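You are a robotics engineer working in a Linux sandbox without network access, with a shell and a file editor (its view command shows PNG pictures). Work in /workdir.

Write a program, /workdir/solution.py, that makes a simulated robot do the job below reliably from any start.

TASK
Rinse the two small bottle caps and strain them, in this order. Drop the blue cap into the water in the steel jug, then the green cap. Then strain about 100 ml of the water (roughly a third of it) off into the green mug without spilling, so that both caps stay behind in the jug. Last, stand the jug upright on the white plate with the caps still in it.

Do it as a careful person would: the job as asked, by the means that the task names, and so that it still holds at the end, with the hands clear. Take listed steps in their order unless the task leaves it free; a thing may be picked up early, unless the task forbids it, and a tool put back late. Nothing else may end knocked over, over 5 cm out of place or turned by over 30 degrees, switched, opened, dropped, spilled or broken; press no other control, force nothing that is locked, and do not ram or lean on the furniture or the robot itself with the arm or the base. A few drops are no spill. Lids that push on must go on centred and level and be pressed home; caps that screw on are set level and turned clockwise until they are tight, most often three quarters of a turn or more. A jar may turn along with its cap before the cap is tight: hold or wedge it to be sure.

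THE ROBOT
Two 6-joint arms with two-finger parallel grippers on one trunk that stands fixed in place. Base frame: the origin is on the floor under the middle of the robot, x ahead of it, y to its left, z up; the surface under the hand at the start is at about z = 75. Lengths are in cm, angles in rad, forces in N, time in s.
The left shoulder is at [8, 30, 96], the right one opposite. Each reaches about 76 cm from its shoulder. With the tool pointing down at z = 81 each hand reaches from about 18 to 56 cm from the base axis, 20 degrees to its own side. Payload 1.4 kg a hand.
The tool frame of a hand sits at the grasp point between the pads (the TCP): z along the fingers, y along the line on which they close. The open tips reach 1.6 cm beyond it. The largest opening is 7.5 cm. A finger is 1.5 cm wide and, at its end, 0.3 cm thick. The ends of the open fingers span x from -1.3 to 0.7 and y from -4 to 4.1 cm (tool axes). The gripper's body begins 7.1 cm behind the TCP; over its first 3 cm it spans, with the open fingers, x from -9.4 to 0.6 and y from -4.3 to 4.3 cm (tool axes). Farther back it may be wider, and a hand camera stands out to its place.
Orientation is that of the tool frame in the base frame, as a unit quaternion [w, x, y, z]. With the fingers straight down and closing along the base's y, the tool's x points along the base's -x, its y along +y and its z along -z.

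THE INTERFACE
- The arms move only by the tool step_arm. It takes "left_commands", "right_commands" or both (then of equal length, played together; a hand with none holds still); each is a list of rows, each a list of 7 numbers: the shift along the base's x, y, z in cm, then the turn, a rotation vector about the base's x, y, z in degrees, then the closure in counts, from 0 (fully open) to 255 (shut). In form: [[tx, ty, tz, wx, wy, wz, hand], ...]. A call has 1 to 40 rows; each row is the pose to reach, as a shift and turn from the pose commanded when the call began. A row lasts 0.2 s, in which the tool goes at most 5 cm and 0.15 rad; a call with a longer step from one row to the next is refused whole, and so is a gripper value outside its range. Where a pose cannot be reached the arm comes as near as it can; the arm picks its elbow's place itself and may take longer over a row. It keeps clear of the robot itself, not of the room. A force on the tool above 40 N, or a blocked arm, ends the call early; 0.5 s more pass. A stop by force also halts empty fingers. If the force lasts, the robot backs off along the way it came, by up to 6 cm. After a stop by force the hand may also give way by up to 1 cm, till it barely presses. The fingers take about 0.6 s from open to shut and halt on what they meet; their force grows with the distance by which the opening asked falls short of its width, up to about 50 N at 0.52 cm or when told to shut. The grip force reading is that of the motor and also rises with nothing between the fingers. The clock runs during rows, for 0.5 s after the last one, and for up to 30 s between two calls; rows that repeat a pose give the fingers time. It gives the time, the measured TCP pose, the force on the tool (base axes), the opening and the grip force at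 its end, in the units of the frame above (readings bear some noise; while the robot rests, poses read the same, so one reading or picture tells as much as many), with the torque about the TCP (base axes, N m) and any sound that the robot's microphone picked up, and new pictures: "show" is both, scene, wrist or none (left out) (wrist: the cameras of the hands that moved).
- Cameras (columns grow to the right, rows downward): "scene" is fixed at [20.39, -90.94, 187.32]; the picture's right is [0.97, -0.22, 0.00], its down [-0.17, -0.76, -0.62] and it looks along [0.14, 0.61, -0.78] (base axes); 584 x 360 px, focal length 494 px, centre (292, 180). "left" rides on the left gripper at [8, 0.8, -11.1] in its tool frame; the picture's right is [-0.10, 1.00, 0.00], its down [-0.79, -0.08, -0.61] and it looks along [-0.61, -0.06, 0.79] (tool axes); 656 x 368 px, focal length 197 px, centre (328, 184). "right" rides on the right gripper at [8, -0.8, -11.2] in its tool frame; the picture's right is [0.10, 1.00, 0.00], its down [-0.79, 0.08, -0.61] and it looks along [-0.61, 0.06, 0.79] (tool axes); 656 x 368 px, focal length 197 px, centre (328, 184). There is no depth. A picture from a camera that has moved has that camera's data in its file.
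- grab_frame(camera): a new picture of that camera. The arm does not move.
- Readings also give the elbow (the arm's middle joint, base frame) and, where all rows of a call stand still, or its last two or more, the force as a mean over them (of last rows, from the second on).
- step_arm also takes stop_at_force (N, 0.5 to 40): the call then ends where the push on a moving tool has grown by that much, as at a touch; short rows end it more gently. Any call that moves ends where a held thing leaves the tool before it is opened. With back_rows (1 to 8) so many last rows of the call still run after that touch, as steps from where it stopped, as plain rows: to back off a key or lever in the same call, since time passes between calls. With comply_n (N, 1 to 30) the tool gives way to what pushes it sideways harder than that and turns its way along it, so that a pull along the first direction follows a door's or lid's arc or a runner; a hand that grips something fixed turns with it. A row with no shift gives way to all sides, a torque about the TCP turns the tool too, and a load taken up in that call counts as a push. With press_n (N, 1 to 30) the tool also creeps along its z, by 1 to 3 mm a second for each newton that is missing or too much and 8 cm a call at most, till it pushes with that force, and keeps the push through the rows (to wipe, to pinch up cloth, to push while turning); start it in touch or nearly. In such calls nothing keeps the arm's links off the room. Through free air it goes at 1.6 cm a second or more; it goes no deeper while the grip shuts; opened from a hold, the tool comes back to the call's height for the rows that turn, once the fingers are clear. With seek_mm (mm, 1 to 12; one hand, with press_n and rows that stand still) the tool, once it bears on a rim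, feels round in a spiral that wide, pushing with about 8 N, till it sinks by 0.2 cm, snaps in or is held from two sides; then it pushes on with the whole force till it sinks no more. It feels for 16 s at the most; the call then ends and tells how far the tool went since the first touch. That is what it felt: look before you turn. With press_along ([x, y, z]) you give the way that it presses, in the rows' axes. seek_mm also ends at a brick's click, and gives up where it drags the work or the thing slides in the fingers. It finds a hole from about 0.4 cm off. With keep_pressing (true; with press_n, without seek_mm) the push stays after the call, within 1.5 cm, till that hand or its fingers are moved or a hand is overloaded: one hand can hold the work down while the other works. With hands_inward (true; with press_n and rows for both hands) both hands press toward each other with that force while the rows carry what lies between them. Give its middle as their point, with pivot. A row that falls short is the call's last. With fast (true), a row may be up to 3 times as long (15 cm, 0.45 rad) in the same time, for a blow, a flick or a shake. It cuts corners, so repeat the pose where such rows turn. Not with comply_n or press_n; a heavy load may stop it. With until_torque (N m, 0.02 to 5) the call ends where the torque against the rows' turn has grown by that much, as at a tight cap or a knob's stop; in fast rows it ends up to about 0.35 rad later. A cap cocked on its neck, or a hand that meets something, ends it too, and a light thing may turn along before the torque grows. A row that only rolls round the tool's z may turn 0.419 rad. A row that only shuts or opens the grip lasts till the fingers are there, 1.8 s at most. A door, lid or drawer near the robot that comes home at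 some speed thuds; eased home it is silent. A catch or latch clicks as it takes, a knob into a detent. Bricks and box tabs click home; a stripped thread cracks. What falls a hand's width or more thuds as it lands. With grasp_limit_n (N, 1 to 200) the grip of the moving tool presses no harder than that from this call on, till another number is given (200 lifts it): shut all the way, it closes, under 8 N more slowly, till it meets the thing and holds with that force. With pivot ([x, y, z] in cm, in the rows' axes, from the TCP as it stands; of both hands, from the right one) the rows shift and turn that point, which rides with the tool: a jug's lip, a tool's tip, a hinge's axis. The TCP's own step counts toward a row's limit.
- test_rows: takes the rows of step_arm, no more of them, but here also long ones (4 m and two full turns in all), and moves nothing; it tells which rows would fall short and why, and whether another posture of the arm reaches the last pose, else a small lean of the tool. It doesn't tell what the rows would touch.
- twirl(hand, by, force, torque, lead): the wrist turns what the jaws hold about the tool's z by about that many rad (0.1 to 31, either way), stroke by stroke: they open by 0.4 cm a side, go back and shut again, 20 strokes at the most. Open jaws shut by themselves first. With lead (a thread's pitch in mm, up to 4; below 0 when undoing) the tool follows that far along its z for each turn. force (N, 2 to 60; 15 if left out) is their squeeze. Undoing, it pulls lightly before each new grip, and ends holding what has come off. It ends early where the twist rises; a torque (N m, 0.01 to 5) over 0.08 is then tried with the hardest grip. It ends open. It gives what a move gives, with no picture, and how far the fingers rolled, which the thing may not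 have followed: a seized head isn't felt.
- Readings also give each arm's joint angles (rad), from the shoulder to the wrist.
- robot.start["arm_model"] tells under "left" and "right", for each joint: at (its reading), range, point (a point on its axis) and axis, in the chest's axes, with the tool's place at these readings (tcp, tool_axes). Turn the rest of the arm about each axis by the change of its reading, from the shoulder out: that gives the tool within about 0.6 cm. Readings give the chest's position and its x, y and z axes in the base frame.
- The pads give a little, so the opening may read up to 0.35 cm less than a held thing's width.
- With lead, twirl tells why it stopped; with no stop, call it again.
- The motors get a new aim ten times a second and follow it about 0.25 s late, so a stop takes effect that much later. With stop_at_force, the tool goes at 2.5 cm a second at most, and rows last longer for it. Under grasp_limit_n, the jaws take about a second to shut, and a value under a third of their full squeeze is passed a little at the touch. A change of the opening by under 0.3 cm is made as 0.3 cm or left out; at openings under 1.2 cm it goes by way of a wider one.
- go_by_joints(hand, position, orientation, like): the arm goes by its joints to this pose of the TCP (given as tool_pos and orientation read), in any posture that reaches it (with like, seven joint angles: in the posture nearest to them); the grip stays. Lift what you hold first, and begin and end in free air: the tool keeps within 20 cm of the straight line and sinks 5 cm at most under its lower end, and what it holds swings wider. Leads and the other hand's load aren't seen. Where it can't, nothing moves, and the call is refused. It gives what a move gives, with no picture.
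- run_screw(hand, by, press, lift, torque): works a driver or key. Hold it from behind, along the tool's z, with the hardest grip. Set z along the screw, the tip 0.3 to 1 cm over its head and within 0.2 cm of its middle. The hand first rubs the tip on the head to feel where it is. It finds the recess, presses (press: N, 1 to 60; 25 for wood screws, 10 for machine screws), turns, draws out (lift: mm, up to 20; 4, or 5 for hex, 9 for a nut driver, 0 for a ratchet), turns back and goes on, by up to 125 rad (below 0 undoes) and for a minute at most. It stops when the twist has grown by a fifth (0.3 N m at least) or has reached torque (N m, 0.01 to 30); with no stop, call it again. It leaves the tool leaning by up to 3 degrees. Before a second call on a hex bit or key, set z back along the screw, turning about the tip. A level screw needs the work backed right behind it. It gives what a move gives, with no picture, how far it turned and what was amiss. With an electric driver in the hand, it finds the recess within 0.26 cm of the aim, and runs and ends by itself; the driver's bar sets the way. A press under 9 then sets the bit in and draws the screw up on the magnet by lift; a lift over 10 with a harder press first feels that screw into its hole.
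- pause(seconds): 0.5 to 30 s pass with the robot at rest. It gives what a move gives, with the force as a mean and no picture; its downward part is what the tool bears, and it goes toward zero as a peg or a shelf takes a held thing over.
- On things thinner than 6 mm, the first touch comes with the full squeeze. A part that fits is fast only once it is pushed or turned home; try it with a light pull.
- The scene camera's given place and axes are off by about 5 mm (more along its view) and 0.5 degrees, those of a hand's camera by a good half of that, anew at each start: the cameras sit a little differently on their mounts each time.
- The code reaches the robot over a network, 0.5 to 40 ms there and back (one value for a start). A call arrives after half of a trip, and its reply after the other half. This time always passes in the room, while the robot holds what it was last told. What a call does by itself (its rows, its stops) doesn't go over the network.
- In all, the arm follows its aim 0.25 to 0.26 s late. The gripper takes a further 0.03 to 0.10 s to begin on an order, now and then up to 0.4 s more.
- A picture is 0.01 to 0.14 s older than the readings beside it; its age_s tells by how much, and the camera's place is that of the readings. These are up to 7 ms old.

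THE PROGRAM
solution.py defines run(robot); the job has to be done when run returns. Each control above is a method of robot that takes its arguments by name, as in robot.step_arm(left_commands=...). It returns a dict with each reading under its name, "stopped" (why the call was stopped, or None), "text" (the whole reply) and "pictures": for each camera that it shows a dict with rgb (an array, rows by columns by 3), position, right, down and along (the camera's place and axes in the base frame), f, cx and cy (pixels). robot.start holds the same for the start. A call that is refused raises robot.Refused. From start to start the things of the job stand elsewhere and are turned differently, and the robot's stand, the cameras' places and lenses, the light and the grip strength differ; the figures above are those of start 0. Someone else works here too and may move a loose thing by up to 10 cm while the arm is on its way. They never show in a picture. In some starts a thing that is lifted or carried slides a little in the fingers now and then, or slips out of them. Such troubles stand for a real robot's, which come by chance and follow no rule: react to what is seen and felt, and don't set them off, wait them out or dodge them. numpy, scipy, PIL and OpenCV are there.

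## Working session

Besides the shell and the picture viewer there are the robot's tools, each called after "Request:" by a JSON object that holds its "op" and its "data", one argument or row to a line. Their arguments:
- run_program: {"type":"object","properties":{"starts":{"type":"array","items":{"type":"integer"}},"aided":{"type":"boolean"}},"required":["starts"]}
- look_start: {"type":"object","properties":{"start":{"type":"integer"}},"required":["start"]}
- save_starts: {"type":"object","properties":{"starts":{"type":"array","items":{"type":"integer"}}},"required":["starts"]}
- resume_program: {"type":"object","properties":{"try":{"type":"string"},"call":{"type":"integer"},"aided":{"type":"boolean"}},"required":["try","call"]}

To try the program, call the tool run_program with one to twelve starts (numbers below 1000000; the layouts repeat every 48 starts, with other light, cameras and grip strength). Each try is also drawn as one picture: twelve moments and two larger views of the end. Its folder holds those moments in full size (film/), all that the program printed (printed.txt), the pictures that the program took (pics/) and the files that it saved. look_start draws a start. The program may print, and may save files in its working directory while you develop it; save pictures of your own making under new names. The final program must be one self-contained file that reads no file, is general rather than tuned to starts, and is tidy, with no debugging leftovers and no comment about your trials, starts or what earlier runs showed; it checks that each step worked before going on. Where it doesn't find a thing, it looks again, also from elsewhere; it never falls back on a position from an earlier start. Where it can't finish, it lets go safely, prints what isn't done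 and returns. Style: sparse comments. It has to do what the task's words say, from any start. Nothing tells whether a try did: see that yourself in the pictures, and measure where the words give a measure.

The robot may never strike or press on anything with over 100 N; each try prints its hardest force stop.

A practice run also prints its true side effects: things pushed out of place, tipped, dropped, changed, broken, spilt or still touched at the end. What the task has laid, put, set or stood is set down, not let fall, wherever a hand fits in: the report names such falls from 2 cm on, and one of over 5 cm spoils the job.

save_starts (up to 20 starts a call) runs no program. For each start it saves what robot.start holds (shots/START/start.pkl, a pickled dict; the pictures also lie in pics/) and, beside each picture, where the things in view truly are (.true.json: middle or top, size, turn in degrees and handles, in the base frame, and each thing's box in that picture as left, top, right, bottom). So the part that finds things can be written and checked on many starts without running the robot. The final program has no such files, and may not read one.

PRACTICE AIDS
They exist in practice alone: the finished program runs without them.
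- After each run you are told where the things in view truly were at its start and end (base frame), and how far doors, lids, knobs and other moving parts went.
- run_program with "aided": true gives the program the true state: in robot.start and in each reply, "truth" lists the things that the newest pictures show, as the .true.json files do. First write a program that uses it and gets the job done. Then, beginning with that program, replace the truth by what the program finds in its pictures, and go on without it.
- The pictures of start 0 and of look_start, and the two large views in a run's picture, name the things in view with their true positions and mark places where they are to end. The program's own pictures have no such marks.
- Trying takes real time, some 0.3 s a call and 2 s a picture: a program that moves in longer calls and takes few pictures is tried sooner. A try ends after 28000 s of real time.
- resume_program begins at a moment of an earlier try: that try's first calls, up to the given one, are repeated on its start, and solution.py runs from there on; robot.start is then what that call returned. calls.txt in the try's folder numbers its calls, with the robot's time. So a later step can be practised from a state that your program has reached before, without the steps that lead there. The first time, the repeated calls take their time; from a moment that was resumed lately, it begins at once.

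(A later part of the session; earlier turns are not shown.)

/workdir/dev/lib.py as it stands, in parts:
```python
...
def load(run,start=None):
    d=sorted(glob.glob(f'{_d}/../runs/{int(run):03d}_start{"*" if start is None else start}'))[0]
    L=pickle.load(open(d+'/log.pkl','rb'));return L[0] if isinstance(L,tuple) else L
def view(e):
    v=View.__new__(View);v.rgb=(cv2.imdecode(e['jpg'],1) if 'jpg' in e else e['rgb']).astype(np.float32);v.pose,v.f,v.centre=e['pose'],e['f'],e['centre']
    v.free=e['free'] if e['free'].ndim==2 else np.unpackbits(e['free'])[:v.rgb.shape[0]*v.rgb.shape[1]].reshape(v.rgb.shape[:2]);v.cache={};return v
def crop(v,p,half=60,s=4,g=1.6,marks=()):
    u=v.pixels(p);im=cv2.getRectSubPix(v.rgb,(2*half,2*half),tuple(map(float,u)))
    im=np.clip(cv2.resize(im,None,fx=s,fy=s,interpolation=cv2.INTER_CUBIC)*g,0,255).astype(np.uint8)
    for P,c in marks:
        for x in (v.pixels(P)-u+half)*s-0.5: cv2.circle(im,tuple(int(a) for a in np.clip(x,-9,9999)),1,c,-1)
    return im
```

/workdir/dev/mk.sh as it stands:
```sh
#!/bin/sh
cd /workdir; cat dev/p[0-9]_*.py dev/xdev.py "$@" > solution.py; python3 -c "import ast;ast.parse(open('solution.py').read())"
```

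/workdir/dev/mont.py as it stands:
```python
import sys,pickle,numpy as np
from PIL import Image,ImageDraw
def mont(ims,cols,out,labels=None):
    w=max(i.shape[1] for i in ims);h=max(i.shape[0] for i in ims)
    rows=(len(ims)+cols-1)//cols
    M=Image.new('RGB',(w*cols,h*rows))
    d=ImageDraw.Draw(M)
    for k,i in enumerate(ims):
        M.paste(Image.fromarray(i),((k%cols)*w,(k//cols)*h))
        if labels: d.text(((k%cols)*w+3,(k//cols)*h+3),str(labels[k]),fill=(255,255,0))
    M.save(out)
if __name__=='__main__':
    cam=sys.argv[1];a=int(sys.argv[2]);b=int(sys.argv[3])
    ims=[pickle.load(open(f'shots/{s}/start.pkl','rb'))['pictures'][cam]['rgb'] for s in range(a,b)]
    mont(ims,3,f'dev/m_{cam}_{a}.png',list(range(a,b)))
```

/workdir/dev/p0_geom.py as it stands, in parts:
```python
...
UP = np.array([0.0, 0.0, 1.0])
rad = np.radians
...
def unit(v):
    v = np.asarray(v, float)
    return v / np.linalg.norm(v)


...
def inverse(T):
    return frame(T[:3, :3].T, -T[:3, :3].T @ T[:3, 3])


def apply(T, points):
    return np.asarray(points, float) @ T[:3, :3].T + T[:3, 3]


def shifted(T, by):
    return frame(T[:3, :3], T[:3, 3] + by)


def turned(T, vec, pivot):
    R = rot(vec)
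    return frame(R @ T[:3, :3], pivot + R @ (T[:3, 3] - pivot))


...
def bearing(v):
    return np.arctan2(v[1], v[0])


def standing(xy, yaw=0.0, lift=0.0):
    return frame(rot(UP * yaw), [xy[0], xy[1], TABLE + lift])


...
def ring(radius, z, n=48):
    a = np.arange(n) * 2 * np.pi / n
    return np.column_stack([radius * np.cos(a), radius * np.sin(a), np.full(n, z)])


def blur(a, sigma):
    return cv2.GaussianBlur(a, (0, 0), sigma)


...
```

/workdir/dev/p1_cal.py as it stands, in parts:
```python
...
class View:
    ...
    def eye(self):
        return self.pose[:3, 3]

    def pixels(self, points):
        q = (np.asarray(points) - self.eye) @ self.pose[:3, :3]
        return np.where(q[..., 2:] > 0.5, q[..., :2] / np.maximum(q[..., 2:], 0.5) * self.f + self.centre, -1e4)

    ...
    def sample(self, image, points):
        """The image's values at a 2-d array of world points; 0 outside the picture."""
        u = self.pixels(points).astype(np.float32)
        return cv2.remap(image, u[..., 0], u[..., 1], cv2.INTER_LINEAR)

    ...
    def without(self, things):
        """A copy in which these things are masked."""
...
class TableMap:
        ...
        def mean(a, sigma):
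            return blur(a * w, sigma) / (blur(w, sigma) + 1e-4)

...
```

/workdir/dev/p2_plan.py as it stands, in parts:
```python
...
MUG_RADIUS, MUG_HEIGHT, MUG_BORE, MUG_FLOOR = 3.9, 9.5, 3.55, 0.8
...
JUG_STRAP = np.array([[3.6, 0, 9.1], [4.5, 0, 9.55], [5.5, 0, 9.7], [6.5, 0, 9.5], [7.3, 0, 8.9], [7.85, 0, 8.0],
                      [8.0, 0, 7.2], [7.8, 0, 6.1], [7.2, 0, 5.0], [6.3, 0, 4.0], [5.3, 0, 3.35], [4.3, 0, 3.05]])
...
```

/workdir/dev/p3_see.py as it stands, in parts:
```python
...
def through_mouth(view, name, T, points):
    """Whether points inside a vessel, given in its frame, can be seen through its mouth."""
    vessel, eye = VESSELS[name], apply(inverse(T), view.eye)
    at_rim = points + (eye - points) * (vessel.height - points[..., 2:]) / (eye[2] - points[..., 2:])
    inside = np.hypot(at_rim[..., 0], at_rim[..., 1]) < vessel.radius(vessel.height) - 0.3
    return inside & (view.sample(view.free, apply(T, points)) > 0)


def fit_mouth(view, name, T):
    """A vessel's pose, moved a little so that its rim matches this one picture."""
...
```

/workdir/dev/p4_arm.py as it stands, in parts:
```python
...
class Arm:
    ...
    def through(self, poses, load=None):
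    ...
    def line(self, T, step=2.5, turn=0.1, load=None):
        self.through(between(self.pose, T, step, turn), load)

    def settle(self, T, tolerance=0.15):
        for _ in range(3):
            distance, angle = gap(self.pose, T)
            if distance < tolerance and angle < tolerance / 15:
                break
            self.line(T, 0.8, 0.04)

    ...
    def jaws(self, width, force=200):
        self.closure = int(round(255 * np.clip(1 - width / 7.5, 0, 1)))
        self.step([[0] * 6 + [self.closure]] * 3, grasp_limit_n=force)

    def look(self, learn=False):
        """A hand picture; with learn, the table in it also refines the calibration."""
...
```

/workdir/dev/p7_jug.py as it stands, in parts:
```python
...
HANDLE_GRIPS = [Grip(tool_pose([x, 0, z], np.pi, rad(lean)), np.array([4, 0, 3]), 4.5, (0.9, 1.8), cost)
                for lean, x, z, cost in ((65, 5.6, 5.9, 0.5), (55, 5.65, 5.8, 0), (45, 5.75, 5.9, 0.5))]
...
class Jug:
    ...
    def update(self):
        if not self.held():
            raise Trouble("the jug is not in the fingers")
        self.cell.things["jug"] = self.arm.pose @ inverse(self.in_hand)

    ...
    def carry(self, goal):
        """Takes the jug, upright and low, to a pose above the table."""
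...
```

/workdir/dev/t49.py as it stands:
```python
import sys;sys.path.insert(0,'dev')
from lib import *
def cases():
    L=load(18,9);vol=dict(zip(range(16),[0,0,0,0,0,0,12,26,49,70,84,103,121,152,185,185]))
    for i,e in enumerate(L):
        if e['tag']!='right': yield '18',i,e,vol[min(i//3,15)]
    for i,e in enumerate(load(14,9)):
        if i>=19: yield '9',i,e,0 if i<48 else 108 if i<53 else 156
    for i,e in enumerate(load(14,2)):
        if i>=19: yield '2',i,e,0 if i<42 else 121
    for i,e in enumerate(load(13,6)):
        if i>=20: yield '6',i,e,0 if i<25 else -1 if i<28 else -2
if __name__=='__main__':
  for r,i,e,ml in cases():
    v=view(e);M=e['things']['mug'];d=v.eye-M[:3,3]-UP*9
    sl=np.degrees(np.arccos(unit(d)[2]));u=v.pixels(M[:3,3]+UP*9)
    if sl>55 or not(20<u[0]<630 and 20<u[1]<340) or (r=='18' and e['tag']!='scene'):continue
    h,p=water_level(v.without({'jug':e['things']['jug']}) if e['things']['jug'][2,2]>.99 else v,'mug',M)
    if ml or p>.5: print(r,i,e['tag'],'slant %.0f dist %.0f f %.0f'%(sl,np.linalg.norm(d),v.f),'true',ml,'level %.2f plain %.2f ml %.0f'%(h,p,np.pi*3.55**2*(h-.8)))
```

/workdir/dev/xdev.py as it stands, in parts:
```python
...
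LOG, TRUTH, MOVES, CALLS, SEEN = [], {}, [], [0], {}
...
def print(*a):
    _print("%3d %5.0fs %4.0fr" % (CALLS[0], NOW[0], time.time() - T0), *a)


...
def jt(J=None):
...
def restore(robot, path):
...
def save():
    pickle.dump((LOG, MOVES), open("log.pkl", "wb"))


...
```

View /workdir/dev/v.png

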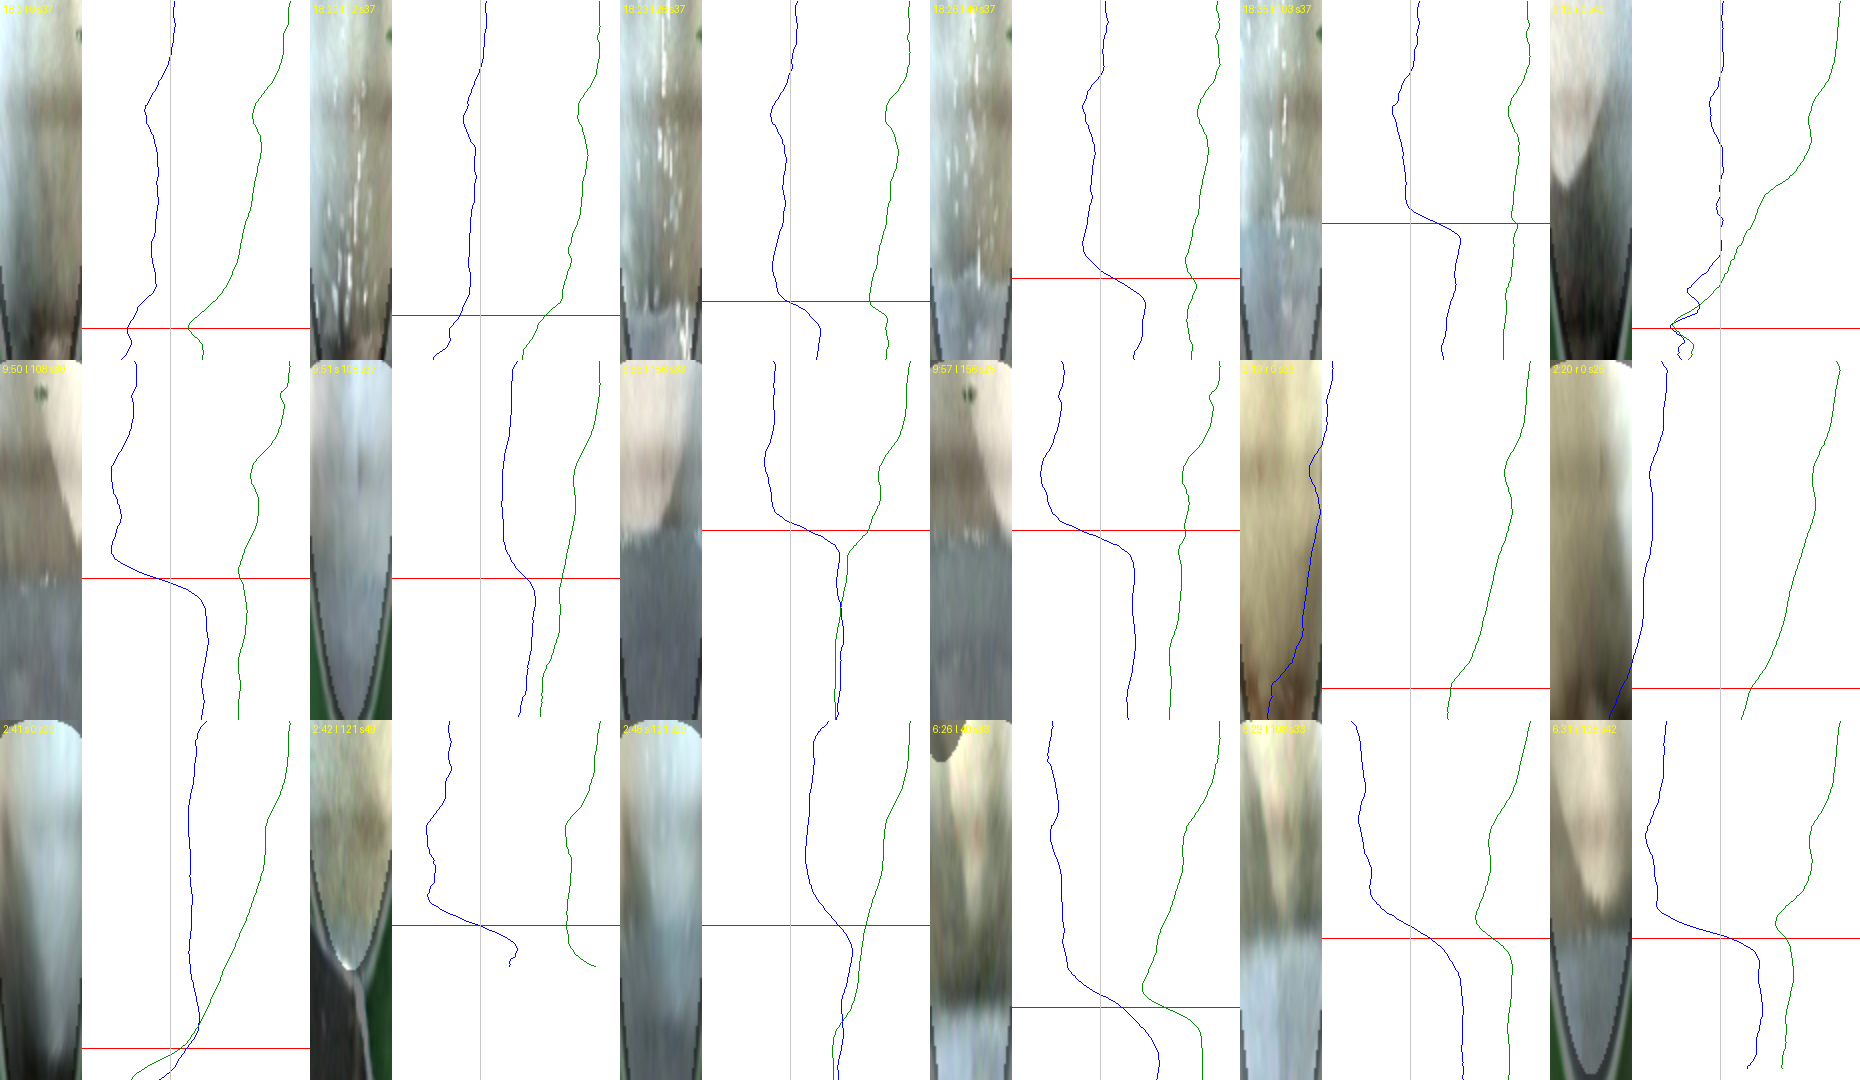

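```bash
cd /workdir && cat > dev/t51.py <<'E'
import sys;sys.path.insert(0,'dev')
from lib import *
from t49 import cases
def water_line(view,T,q=50,H=14):
    T=fit_mouth(view,'mug',T)
    heights=np.arange(0.3,6.2,0.05)[:,None]
    a=bearing(apply(inverse(T),view.eye))+np.pi+np.linspace(-1,1,41)
    wall=np.dstack(np.broadcast_arrays(MUG_BORE*np.cos(a),MUG_BORE*np.sin(a),heights))
    r,g,b=cv2.split(view.sample(np.log(view.rgb+8),apply(T,wall)))
    tint=np.where(through_mouth(view,'mug',T,wall),cv2.blur(b-r,(5,1)),np.nan)
    k=np.clip(-np.arange(-H,H+1)/5,-1,1);k=k/k[:H].sum()
    steps=sliding_window_view(tint,len(k),axis=0)@k
    n=np.isfinite(steps).sum(1)
    s=np.array([np.nanpercentile(x,q) if m>=10 else np.nan for x,m in zip(steps,n)])
    return heights[H:-H,0],s
def allcases():
    yield from cases()
    for r,s in((14,20),(14,11),(6,23),(7,6)):
        for i,e in enumerate(load(r,s)):
            if 'things' in e and 'mug' in e['things'] and i>=19: yield f'{r}.{s}',i,e,0
if __name__=='__main__':
  q=int(sys.argv[1]);z=[]
  for r,i,e,ml in allcases():
    v=view(e);M=e['things']['mug']
    for n in e.get('notes',[]):
        if n[0]=='mug' and n[2]>.3 and e['tag']!='scene': M=n[1]
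    d=v.eye-M[:3,3]-UP*9
    sl=np.degrees(np.arccos(unit(d)[2]));u=v.pixels(M[:3,3]+UP*9)
    if sl>55 or sl<12 or not(20<u[0]<630 and 20<u[1]<340) or (r=='18' and e['tag']=='right'):continue
    h,s=water_line(v.without({'jug':e['things']['jug']}) if 'jug' in e['things'] and e['things']['jug'][2,2]>.99 else v,M,q)
    if not np.isfinite(s).any():continue
    low=h[np.isfinite(s)][0];s=np.nan_to_num(s);k=np.argmax(s);near=abs(h-h[k])<.9
    lv=np.average(h[near],weights=np.maximum(s[near]-.7*s[k],1e-9))
    if ml: print(r,i,e['tag'][0],'sl %.0f'%sl,'true',ml,'ml %.0f'%(39.6*(lv-.8)),'peak %.3f rival %.3f low %.1f'%(s[k],s[~near].max(),low))
    else: z.append((round(s[k],3),r,i,e['tag'][0],round(sl),round(lv,1)))
  print(len(z),[(float(a[0]),)+a[1:5]+(float(a[5]),) for a in sorted(z)[::-1][:12]])
E
python3 dev/t51.py 50
```

```text
18 19 s sl 37 true 12 ml 183 peak 0.014 rival 0.010 low 1.0
18 20 l sl 37 true 12 ml 183 peak 0.024 rival 0.002 low 1.0
18 22 s sl 37 true 26 ml 180 peak 0.017 rival 0.012 low 1.0
18 23 l sl 37 true 26 ml 25 peak 0.107 rival 0.026 low 1.0
18 25 s sl 37 true 49 ml 52 peak 0.032 rival 0.018 low 1.0
18 26 l sl 37 true 49 ml 56 peak 0.121 rival 0.022 low 1.0
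18 28 s sl 37 true 70 ml 72 peak 0.037 rival 0.015 low 1.0
18 29 l sl 37 true 70 ml 74 peak 0.146 rival 0.018 low 1.0
18 31 s sl 37 true 84 ml 92 peak 0.050 rival 0.017 low 1.0
18 32 l sl 37 true 84 ml 88 peak 0.115 rival 0.017 low 1.0
18 34 s sl 37 true 103 ml 111 peak 0.053 rival 0.021 low 1.0
18 35 l sl 37 true 103 ml 105 peak 0.095 rival 0.019 low 1.0
18 37 s sl 37 true 121 ml 122 peak 0.055 rival 0.017 low 1.0
18 38 l sl 37 true 121 ml 120 peak 0.087 rival 0.016 low 1.0
18 40 s sl 37 true 152 ml 155 peak 0.062 rival 0.011 low 1.0
18 41 l sl 37 true 152 ml 157 peak 0.120 rival 0.011 low 1.0
18 43 s sl 37 true 185 ml 178 peak 0.045 rival 0.011 low 1.0
18 44 l sl 37 true 185 ml 182 peak 0.107 rival 0.005 low 1.0
18 46 s sl 37 true 185 ml 182 peak 0.048 rival 0.004 low 1.0
18 47 l sl 31 true 185 ml 183 peak 0.121 rival 0.012 low 1.0
9 50 l sl 30 true 108 ml 109 peak 0.182 rival 0.026 low 1.0
9 51 s sl 37 true 108 ml 115 peak 0.056 rival 0.007 low 1.0
9 52 s sl 37 true 108 ml 118 peak 0.047 rival 0.021 low 1.0
9 54 l sl 14 true 156 ml 146 peak 0.109 rival 0.044 low 1.0
9 55 l sl 33 true 156 ml 156 peak 0.144 rival 0.012 low 1.0
9 56 l sl 17 true 156 ml 146 peak 0.084 rival 0.051 low 1.0
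9 57 l sl 25 true 156 ml 152 peak 0.168 rival 0.014 low 1.0
9 58 s sl 37 true 156 ml 159 peak 0.061 rival 0.009 low 1.0
9 59 s sl 37 true 156 ml 158 peak 0.054 rival 0.002 low 1.0
2 42 l sl 49 true 121 ml 143 peak 0.089 rival 0.030 low 4.4
2 43 s sl 29 true 121 ml 123 peak 0.062 rival 0.023 low 1.0
2 44 s sl 29 true 121 ml 130 peak 0.073 rival 0.027 low 1.0
2 45 l sl 48 true 121 ml 137 peak 0.133 rival 0.007 low 4.2
2 46 s sl 29 true 121 ml 134 peak 0.056 rival 0.020 low 1.0
2 48 s sl 29 true 121 ml 130 peak 0.061 rival 0.020 low 1.0
2 49 s sl 29 true 121 ml 125 peak 0.058 rival 0.026 low 1.0
2 50 s sl 29 true 121 ml 132 peak 0.060 rival 0.011 low 1.0
6 25 s sl 34 true -1 ml 42 peak 0.025 rival 0.016 low 1.0
6 26 l sl 33 true -1 ml 50 peak 0.130 rival 0.053 low 1.0
6 27 s sl 34 true -1 ml 58 peak 0.030 rival 0.008 low 1.0
6 28 s sl 34 true -2 ml 117 peak 0.060 rival 0.023 low 1.0
6 29 l sl 33 true -2 ml 120 peak 0.124 rival 0.053 low 1.0
6 30 s sl 34 true -2 ml 117 peak 0.052 rival 0.004 low 1.0
6 31 r sl 42 true -2 ml 116 peak 0.205 rival 0.020 low 1.1
6 32 s sl 34 true -2 ml 119 peak 0.059 rival 0.015 low 1.0
6 33 s sl 34 true -2 ml 123 peak 0.044 rival 0.016 low 1.0
6 34 s sl 34 true -2 ml 121 peak 0.059 rival 0.024 low 1.0
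54 [(0.052, '14.20', 21, 's', 49, 4.4), (0.046, '9', 25, 'l', 54, 5.3), (0.036, '14.20', 27, 's', 49, 4.5), (0.035, '6', 23, 'l', 32, 5.4), (0.032, '14.20', 24, 's', 49, 4.4), (0.03, '14.20', 39, 's', 49, 4.4), (0.028, '14.20', 19, 'r', 30, 5.3), (0.025, '9', 19, 'r', 40, 5.4), (0.025, '18', 8, 'l', 37, 5.4), (0.023, '18', 14, 'l', 37, 5.4), (0.023, '14.20', 33, 's', 49, 4.4), (0.023, '14.20', 30, 's', 49, 5.1)]
```

```bash
cd /workdir && cat > dev/t52.py <<'E'
import sys;sys.path.insert(0,'dev')
from lib import *
def profile(v,J,pivot):
    a=np.linspace(-1.0,1.0,41);foot=np.c_[4.3*np.cos(a),4.3*np.sin(a),0*a]
    th=rad(np.arange(-8,20,.25))
    P=np.array([apply(J@turned(np.eye(4),[0,-t,0],pivot),foot) for t in th])
    return np.degrees(th),v.sample(np.log(v.rgb+10),P)
if __name__=='__main__':
  ims=[];lab=[]
  for (r,s),idx in(((18,9),[0,3,6,9,12,18,24,30,36,42,45]),((11,6),[15,21])):
    L=load(r,s)
    for i in idx:
        e=L[i];v=view(e);J=e['things']['jug']
        th,c=profile(v,J,np.array([5.65,0,5.8]))
        g=np.linalg.norm(np.gradient(blur(c,1.0),axis=0),axis=2)
        s1=np.tanh(g/.1).mean(1)
        tex=np.linalg.norm(np.gradient(blur(c,1.0),axis=1),axis=2).mean(1);s2=-np.gradient(tex)
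        def cen(s):
            k=np.argmax(s);n=abs(th-th[k])<3;return np.average(th[n],weights=np.maximum(s[n]-.6*s[k],0))
        print(r,i,'edge %.2f (%.2f) tex %.2f'%(cen(s1),s1.max(),cen(abs(s2))))
        u=np.clip((np.exp(c)-10)*1.3,0,255).astype(np.uint8);im=np.full((448,140,3),255,np.uint8);im[:,:82]=cv2.resize(u,(82,448))
        cv2.polylines(im,[np.int32(np.c_[82+s1*70,np.arange(len(th))*4])],False,(255,0,0));cv2.line(im,(75,128),(140,128),(0,0,255))
        ims.append(im);lab.append(str(i))
  mont(ims,13,'dev/v.png',lab)
E
python3 dev/t52.py
```

```text
18 0 edge 0.08 (0.69) tex -0.47
18 3 edge -1.26 (0.65) tex -0.56
18 6 edge -0.86 (0.72) tex -1.42
18 9 edge -0.90 (0.74) tex -1.49
18 12 edge -0.96 (0.72) tex -1.44
18 18 edge -0.85 (0.78) tex -1.42
18 24 edge -0.76 (0.82) tex -1.36
18 30 edge -0.72 (0.83) tex -1.34
18 36 edge -0.71 (0.85) tex -1.22
18 42 edge -0.61 (0.85) tex -1.09
18 45 edge -0.31 (0.67) tex -1.05
11 15 edge 12.88 (0.42) tex 8.81
11 21 edge 18.20 (0.34) tex 17.86
```

View /workdir/dev/v.png

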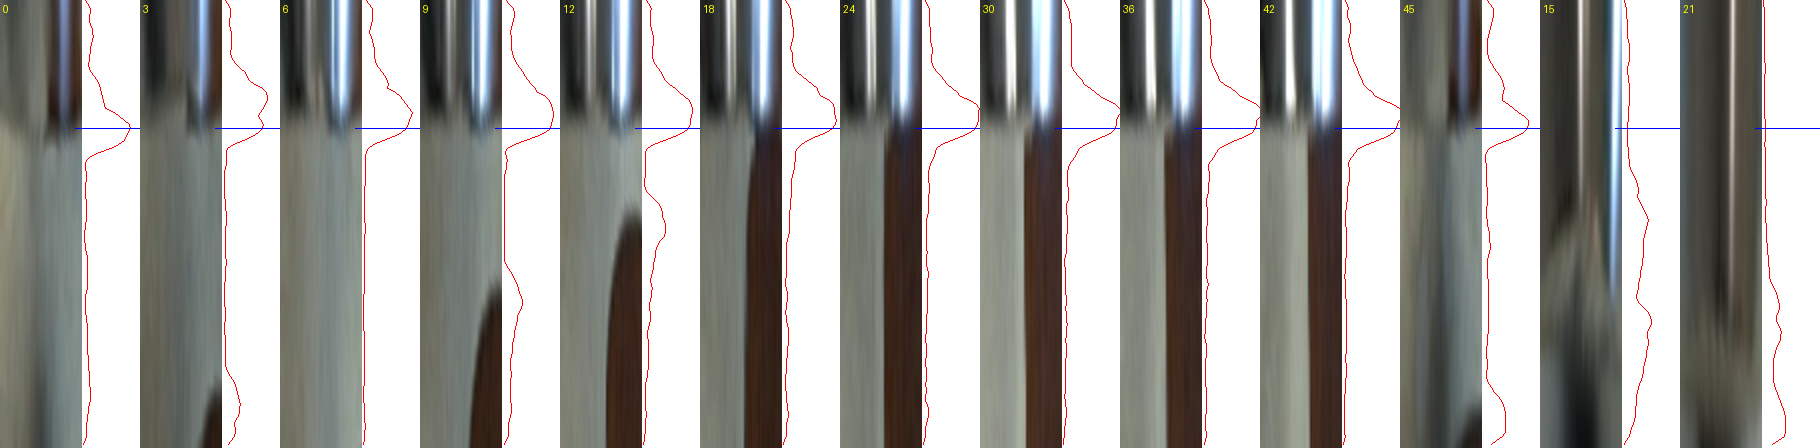

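```bash
cd /workdir && sed -n 100,109p runs/014_start2/calls.txt; cat > dev/x12.py <<'E'


def run(robot):
    cell = restore(robot, "/workdir/runs/014_start2/s1.pkl")
    L, M = pickle.load(open("/workdir/runs/014_start2/log.pkl", "rb"))
    cell.things = dict(L[38]["things"])
    for h, a in cell.arms.items():
        a.ways = [m for m in M if m["arm"] == h and m["call"] <= 104][-1]["ways"]
    jug = Jug(cell)
    arm = jug.arm = cell.arms["right"]
    grip = jug.grip = HANDLE_GRIPS[1]
    J = cell.things["jug"]
    T = J @ grip.pose
    jug.in_hand = inverse(J) @ arm.pose

    def see(what):
        jug.update()
        arm.look()
        t = TRUTH["jug"]
        print(what, len(LOG) - 1, jt(cell.things["jug"]), t.get("foot_top_z"), t.get("handles"), arm.width)

    try:
        arm.jaws(0)
        see("shut")
        arm.load_at = apply(inverse(grip.pose), [0, 0, 4])
        arm.through([shifted(T, UP * z) for z in np.linspace(0, 0.8, 8)], load=0.48)
        arm.line(shifted(T, UP * jug.LIFT), 0.7)
        arm.settle(shifted(T, UP * jug.LIFT), 0.3)
        see("lifted")
        places = [standing((48, 6), rad(-130), 3.5), standing((46, -4), rad(-170), 3.5), standing((44, 6), rad(160), 3.5)]
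        for k in range(14):
            jug.carry(places[[0, 1, 2, 1][k % 4]])
            see("carried")
    finally:
        save()
E
dev/mk.sh dev/x12.py
```

```text
100 238.0 s step_arm
101 246.6 s step_arm
102 248.2 s step_arm
103 248.2 s grab_frame
104 250.4 s step_arm
105 251.9 s step_arm
106 254.3 s step_arm
107 256.2 s step_arm
108 257.2 s step_arm
109 263.9 s step_arm
```

Request:
{"op": "resume_program", "data": {
  "try": "014_start2",
  "call": 104,
  "aided": true
}}

```text
start 2: the program ran to its end; ended at 314 s after 49 calls; force stops 0; side effects: milk jug is still touched; picture: runs/019_start2/film.png
truly, at the start (base frame, cm): lid middle [42.0, 28.9, 75.6], turned -90.0 degrees; steel milk jug middle [51.9, 13.6, 80.5], turned -90.0 degrees; lid middle [36.0, 7.9, 75.5], turned -90.0 degrees; mug middle [55.6, -11.6, 79.7], turned -133.0 degrees; side plate middle [68.9, 41.2, 76.0], turned -89.0 degrees
truly, at the end (base frame, cm): lid middle [43.5, -5.9, 77.3], turned -176.0 degrees; steel milk jug middle [41.7, -4.9, 82.5], turned -170.0 degrees; lid middle [43.5, -3.0, 77.0], turned 106.0 degrees; mug middle [58.5, -16.1, 79.7], turned -134.0 degrees; side plate middle [68.9, 41.2, 76.0], turned -89.0 degrees
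 true [42.1, -4.7, 83.1] yaw -170.0 tilt 12 (call 79) | believed [44.2  -4.25 84.  ] yaw -170 tilt 0.3 1.25
 80   290s  692r carried 9 true [42.1, -4.7, 83.1] yaw -170.0 tilt 12 (call 80) | believed [44.2  -4.25 84.  ] yaw -170 tilt 0.3 [76.4, 89.9] [[36.5, -5.7, 85.9]] 1.25
 80   290s  692r >> Jug  carry
 81   293s  714r    off right [-0.02  0.2   0.62] 1.0 deg load 0.48
 82   294s  723r    after carry true [44.9, 3.9, 83.1] yaw -130.0 tilt 13 (call 82) | believed [46.88  4.55 83.99] yaw -130 tilt 0.1 1.25
 83   294s  725r carried 10 true [44.9, 3.9, 83.1] yaw -130.0 tilt 13 (call 83) | believed [46.88  4.55 83.99] yaw -130 tilt 0.1 [76.3, 89.8] [[41.2, -0.4, 85.9]] 1.25
 83   294s  725r >> Jug  carry
 84   297s  752r    off right [ 0.03 -0.34 -0.63] 0.9 deg load 0.48
 85   298s  763r    after carry true [42.1, -4.8, 83.1] yaw -170.0 tilt 12 (call 85) | believed [44.19 -4.37 84.02] yaw -170 tilt 0.2 1.25
 86   298s  765r carried 11 true [42.1, -4.8, 83.1] yaw -170.0 tilt 12 (call 86) | believed [44.19 -4.37 84.02] yaw -170 tilt 0.2 [76.4, 89.9] [[36.5, -5.8, 85.9]] 1.25
 86   298s  765r >> Jug  carry
 87   301s  796r    off right [0.   0.2  0.68] 0.7 deg load 0.48
 89   303s  816r    after carry true [40.2, 6.4, 82.9] yaw 159.0 tilt 12 (call 89) | believed [42.22  6.73 83.95] yaw 160 tilt 0.2 1.25
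 90   303s  819r carried 12 true [40.2, 6.4, 82.9] yaw 159.0 tilt 12 (call 90) | believed [42.22  6.73 83.95] yaw 160 tilt 0.2 [76.1, 89.7] [[34.9, 8.4, 85.7]] 1.25
 90   303s  819r >> Jug  carry
 92   307s  873r    after carry true [41.7, -5.0, 82.4] yaw -170.0 tilt 19 (call 92) | believed [44.05 -4.46 83.78] yaw -170 tilt 0.5 1.28
 93   307s  875r carried 13 true [41.7, -5.0, 82.4] yaw -170.0 tilt 19 (call 93) | believed [44.05 -4.46 83.78] yaw -170 tilt 0.5 [75.1, 89.6] [[36.4, -5.9, 85.7]] 1.28
 93   307s  875r >> Jug  carry
 95   311s  931r    after carry true [44.7, 3.5, 82.3] yaw -130.0 tilt 19 (call 95) | believed [46.95  4.41 83.87] yaw -130 tilt 0.2 1.28
 96   311s  933r carried 14 true [44.7, 3.5, 82.3] yaw -130.0 tilt 19 (call 96) | believed [46.95  4.41 83.87] yaw -130 tilt 0.2 [75.0, 89.5] [[41.3, -0.5, 85.6]] 1.28
 96   311s  933r >> Jug  carry
 98   314s  994r    after carry true [41.7, -4.9, 82.5] yaw -170.0 tilt 18 (call 98) | believed [44.15 -4.4  83.93] yaw -170 tilt 0.3 1.28
 99   314s  996r carried 15 true [41.7, -4.9, 82.5] yaw -170.0 tilt 18 (call 99) | believed [44.15 -4.4  83.93] yaw -170 tilt 0.3 [75.2, 89.7] [[36.5, -5.8, 85.8]] 1.28
```

```bash
cd /workdir && grep "r shut \|lifted\|carried" runs/019_start2/printed.txt | cut -c1-190; cat > dev/t53.py <<'E'
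import sys;sys.path.insert(0,'dev')
from lib import *
from t52 import profile
L=load(19,2);ims=[];lab=[]
for i,e in enumerate(L):
    v=view(e);J=e['things']['jug']
    out=[]
    for pv in([5.65,0,5.8],[7.5,0,8.2]):
        th,c=profile(v,J,np.array(pv))
        g=np.linalg.norm(np.gradient(blur(c,1.0),axis=0),axis=2);s=np.tanh(g/.1).mean(1)
        k=np.argmax(s);out.append((th[k],round(float(s[k]),2)))
    print(i,e['truth']['jug']['tilt'],out)
    if i in(0,1,2,4,6,9,12,13): ims.append(crop(v,apply(J,[6,0,4.6]),92,2.5,1.4,[(apply(J,ring(4.3,0,24)),(255,0,0)),(apply(J,JUG_STRAP),(255,255,0))]));lab.append(f"{i} {e['truth']['jug']['tilt']}")
mont(ims,4,'dev/v.png',lab)
E
python3 dev/t53.py
```

```text
 52   252s  387r shut 0 true [51.8, 13.6, 80.5] yaw -91.0 tilt 0 (call 52) | believed [53.78 13.8  80.52] yaw -91 tilt 0.1 [75.0, 86.0] [[51.8, 7.5, 82.0]] 1.22
 56   257s  408r lifted 1 true [51.7, 13.6, 84.3] yaw -91.0 tilt 1 (call 56) | believed [53.7  13.86 84.18] yaw -90 tilt 0.5 [78.8, 89.9] [[51.6, 7.5, 85.8]] 1.22
 59   262s  430r carried 2 true [45.0, 4.5, 84.1] yaw -130.0 tilt 2 (call 59) | believed [46.68  4.81 84.09] yaw -130 tilt 0.1 [78.3, 89.9] [[41.2, -0.1, 85.8]] 1.22
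 61   264s  444r carried 3 true [42.7, -4.9, 84.1] yaw -170.0 tilt 3 (call 61) | believed [44.27 -4.44 84.08] yaw -170 tilt 1.1 [78.3, 89.9] [[36.7, -5.8, 85.8]] 1.22
 65   270s  497r carried 4 true [40.3, 6.3, 83.3] yaw 160.0 tilt 7 (call 65) | believed [42.21  6.68 83.82] yaw 160 tilt 0.1 [77.0, 89.6] [[34.8, 8.4, 85.6]] 1.22
 68   274s  539r carried 5 true [42.2, -4.7, 83.5] yaw -170.0 tilt 9 (call 68) | believed [44.22 -4.27 84.04] yaw -170 tilt 0.3 [77.1, 90.0] [[36.5, -5.7, 86.0]] 1.25
 71   278s  576r carried 6 true [45.0, 3.8, 83.1] yaw -130.0 tilt 13 (call 71) | believed [46.98  4.48 83.93] yaw -130 tilt 0.4 [76.3, 89.9] [[41.4, -0.5, 85.9]] 1.25
 74   281s  609r carried 7 true [42.0, -4.9, 83.0] yaw -170.0 tilt 13 (call 74) | believed [44.13 -4.41 83.85] yaw -170 tilt 0.3 [76.2, 89.8] [[36.5, -5.8, 85.8]] 1.25
 77   286s  653r carried 8 true [40.1, 6.4, 82.9] yaw 159.0 tilt 12 (call 77) | believed [42.12  6.82 83.91] yaw 160 tilt 0.2 [76.1, 89.7] [[34.9, 8.5, 85.6]] 1.25
 80   290s  692r carried 9 true [42.1, -4.7, 83.1] yaw -170.0 tilt 12 (call 80) | believed [44.2  -4.25 84.  ] yaw -170 tilt 0.3 [76.4, 89.9] [[36.5, -5.7, 85.9]] 1.25
 83   294s  725r carried 10 true [44.9, 3.9, 83.1] yaw -130.0 tilt 13 (call 83) | believed [46.88  4.55 83.99] yaw -130 tilt 0.1 [76.3, 89.8] [[41.2, -0.4, 85.9]] 1.25
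 86   298s  765r carried 11 true [42.1, -4.8, 83.1] yaw -170.0 tilt 12 (call 86) | believed [44.19 -4.37 84.02] yaw -170 tilt 0.2 [76.4, 89.9] [[36.5, -5.8, 85.9]] 1.25
 90   303s  819r carried 12 true [40.2, 6.4, 82.9] yaw 159.0 tilt 12 (call 90) | believed [42.22  6.73 83.95] yaw 160 tilt 0.2 [76.1, 89.7] [[34.9, 8.4, 85.7]] 1.25
 93   307s  875r carried 13 true [41.7, -5.0, 82.4] yaw -170.0 tilt 19 (call 93) | believed [44.05 -4.46 83.78] yaw -170 tilt 0.5 [75.1, 89.6] [[36.4, -5.9, 85.7]] 1.28
 96   311s  933r carried 14 true [44.7, 3.5, 82.3] yaw -130.0 tilt 19 (call 96) | believed [46.95  4.41 83.87] yaw -130 tilt 0.2 [75.0, 89.5] [[41.3, -0.5, 85.6]] 1.28
 99   314s  996r carried 15 true [41.7, -4.9, 82.5] yaw -170.0 tilt 18 (call 99) | believed [44.15 -4.4  83.93] yaw -170 tilt 0.3 [75.2, 89.7] [[36.5, -5.8, 85.8]] 1.28
0 0 [(np.float64(-3.5), 0.33), (np.float64(-2.0), 0.45)]
1 1 [(np.float64(-3.5), 0.35), (np.float64(-2.0), 0.48)]
2 2 [(np.float64(-0.5), 0.52), (np.float64(-0.25), 0.66)]
3 3 [(np.float64(-0.5), 0.53), (np.float64(-0.25), 0.66)]
4 7 [(np.float64(3.7499999999999996), 0.34), (np.float64(2.5), 0.43)]
5 9 [(np.float64(10.25), 0.44), (np.float64(4.0), 0.54)]
6 13 [(np.float64(13.75), 0.4), (np.float64(9.25), 0.65)]
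7 13 [(np.float64(14.250000000000002), 0.5), (np.float64(8.5), 0.7)]
8 12 [(np.float64(13.5), 0.42), (np.float64(9.0), 0.62)]
9 12 [(np.float64(14.250000000000002), 0.49), (np.float64(8.5), 0.67)]
10 13 [(np.float64(13.75), 0.37), (np.float64(9.5), 0.66)]
11 12 [(np.float64(14.500000000000002), 0.48), (np.float64(8.5), 0.68)]
12 12 [(np.float64(14.500000000000002), 0.43), (np.float64(9.0), 0.63)]
13 19 [(np.float64(16.0), 0.09), (np.float64(14.999999999999998), 0.8)]
14 19 [(np.float64(16.75), 0.11), (np.float64(15.75), 0.74)]
15 18 [(np.float64(16.0), 0.08), (np.float64(14.999999999999998), 0.79)]
```

View /workdir/dev/v.png

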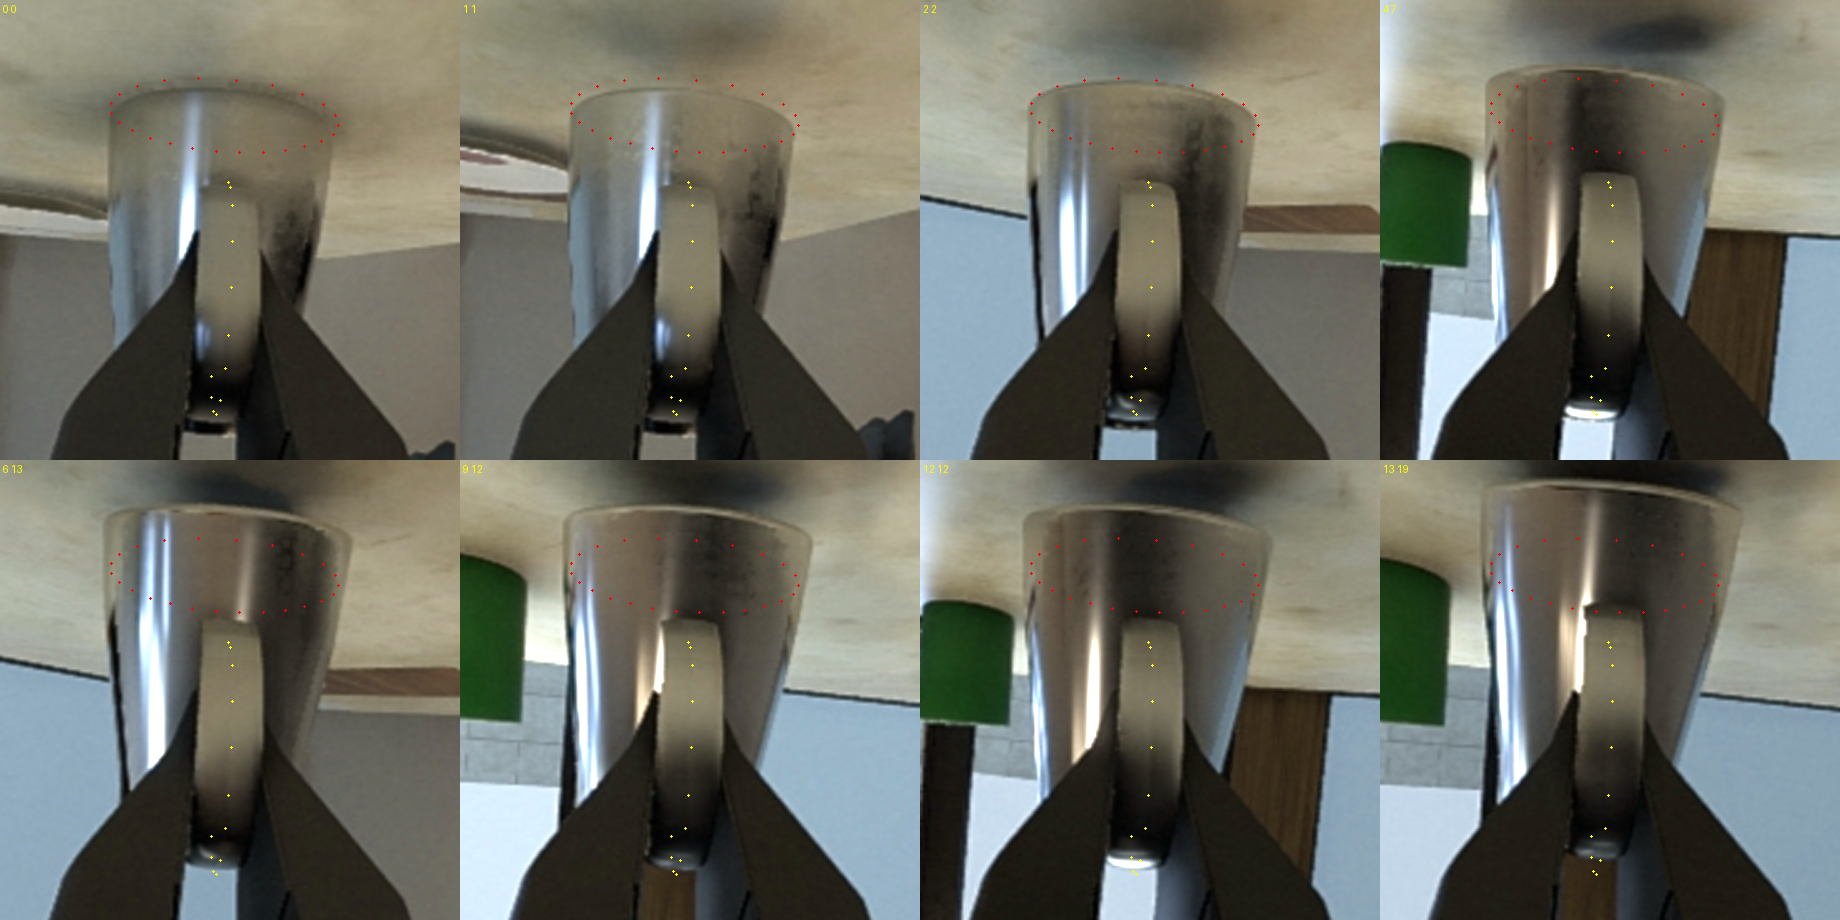

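```bash
cd /workdir && cat > dev/t54.py <<'E'
import sys;sys.path.insert(0,'dev')
from lib import *
def profile(v,J,pivot):
    a=np.linspace(-1.0,1.0,61);foot=np.c_[4.3*np.cos(a),4.3*np.sin(a),0*a]
    th=rad(np.arange(-8,26,.2))
    P=np.array([apply(J@turned(np.eye(4),[0,-t,0],pivot),foot) for t in th])
    return np.degrees(th),v.sample(np.log(v.rgb+10),P)
def data():
    L=load(19,2);tr=[0,.5,2,2,7,9,12.6,12.7,12,12,13,12,12,18.5,19,18]
    for i,e in enumerate(L): yield i,e,tr[i]
    L=load(18,9)
    for i in [0,3,6,12,24,42,45]: yield i,L[i],0
ims=[];lab=[]
for i,e,tr in data():
    v=view(e);J=e['things']['jug']
    th,c=profile(v,J,np.array([7.3,0,7.8]))
    g=np.linalg.norm(np.gradient(blur(c,1.0),axis=0),axis=2);s1=np.tanh(g/.1).mean(1)
    def cen(s,w=3,f=.5):
        k=np.argmax(s);n=abs(th-th[k])<w;return np.average(th[n],weights=np.maximum(s[n]-f*s[k],0))
    k=np.argmax(s1);o=k+np.argmax(s1[k:]<.4*s1[k])
    print(i,tr,'cen %.2f (%.2f) wide %.2f outer %.2f'%(cen(s1)-tr,s1.max(),cen(s1,4,.25)-tr,th[o]-tr))
    j=int((tr+8)/.2);c=c[max(j-35,0):j+25];s1=s1[max(j-35,0):j+25]
    u=np.clip((np.exp(c)-10)*1.3,0,255).astype(np.uint8);im=np.full((360,160,3),255,np.uint8);im[:,:100]=cv2.resize(u,(100,360))
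    cv2.polylines(im,[np.int32(np.c_[100+s1*70,np.arange(len(s1))*6])],False,(255,0,0));cv2.line(im,(95,210),(160,210),(0,0,255))
    ims.append(im);lab.append(str(i))
mont(ims,12,'dev/v.png',lab)
E
python3 dev/t54.py
```

```text
0 0 cen -1.92 (0.39) wide -1.83 outer -1.40
1 0.5 cen -2.85 (0.41) wide -2.99 outer -1.90
2 2 cen -2.37 (0.58) wide -2.53 outer -1.60
3 2 cen -2.59 (0.59) wide -2.75 outer -1.60
4 7 cen -4.04 (0.40) wide -4.00 outer -1.80
5 9 cen -3.73 (0.50) wide -3.71 outer -1.80
6 12.6 cen -3.54 (0.61) wide -3.79 outer -1.80
7 12.7 cen -3.79 (0.65) wide -3.88 outer -1.90
8 12 cen -3.19 (0.57) wide -3.28 outer -1.20
9 12 cen -3.15 (0.62) wide -3.20 outer -1.40
10 13 cen -3.78 (0.62) wide -4.01 outer -2.20
11 12 cen -3.11 (0.63) wide -3.17 outer -1.20
12 12 cen -3.09 (0.58) wide -3.15 outer -1.20
13 18.5 cen -2.65 (0.73) wide -2.82 outer -0.70
14 19 cen -2.85 (0.71) wide -3.09 outer -1.00
15 18 cen -2.15 (0.71) wide -2.31 outer 0.00
0 0 cen 0.04 (0.73) wide -0.21 outer 1.00
3 0 cen -0.85 (0.73) wide -0.91 outer 0.60
6 0 cen -0.63 (0.77) wide -0.80 outer 0.60
12 0 cen -0.65 (0.78) wide -0.77 outer 0.60
24 0 cen -0.51 (0.87) wide -0.61 outer 0.80
42 0 cen -0.40 (0.90) wide -0.50 outer 0.80
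45 0 cen -0.24 (0.72) wide -0.55 outer 0.80
```

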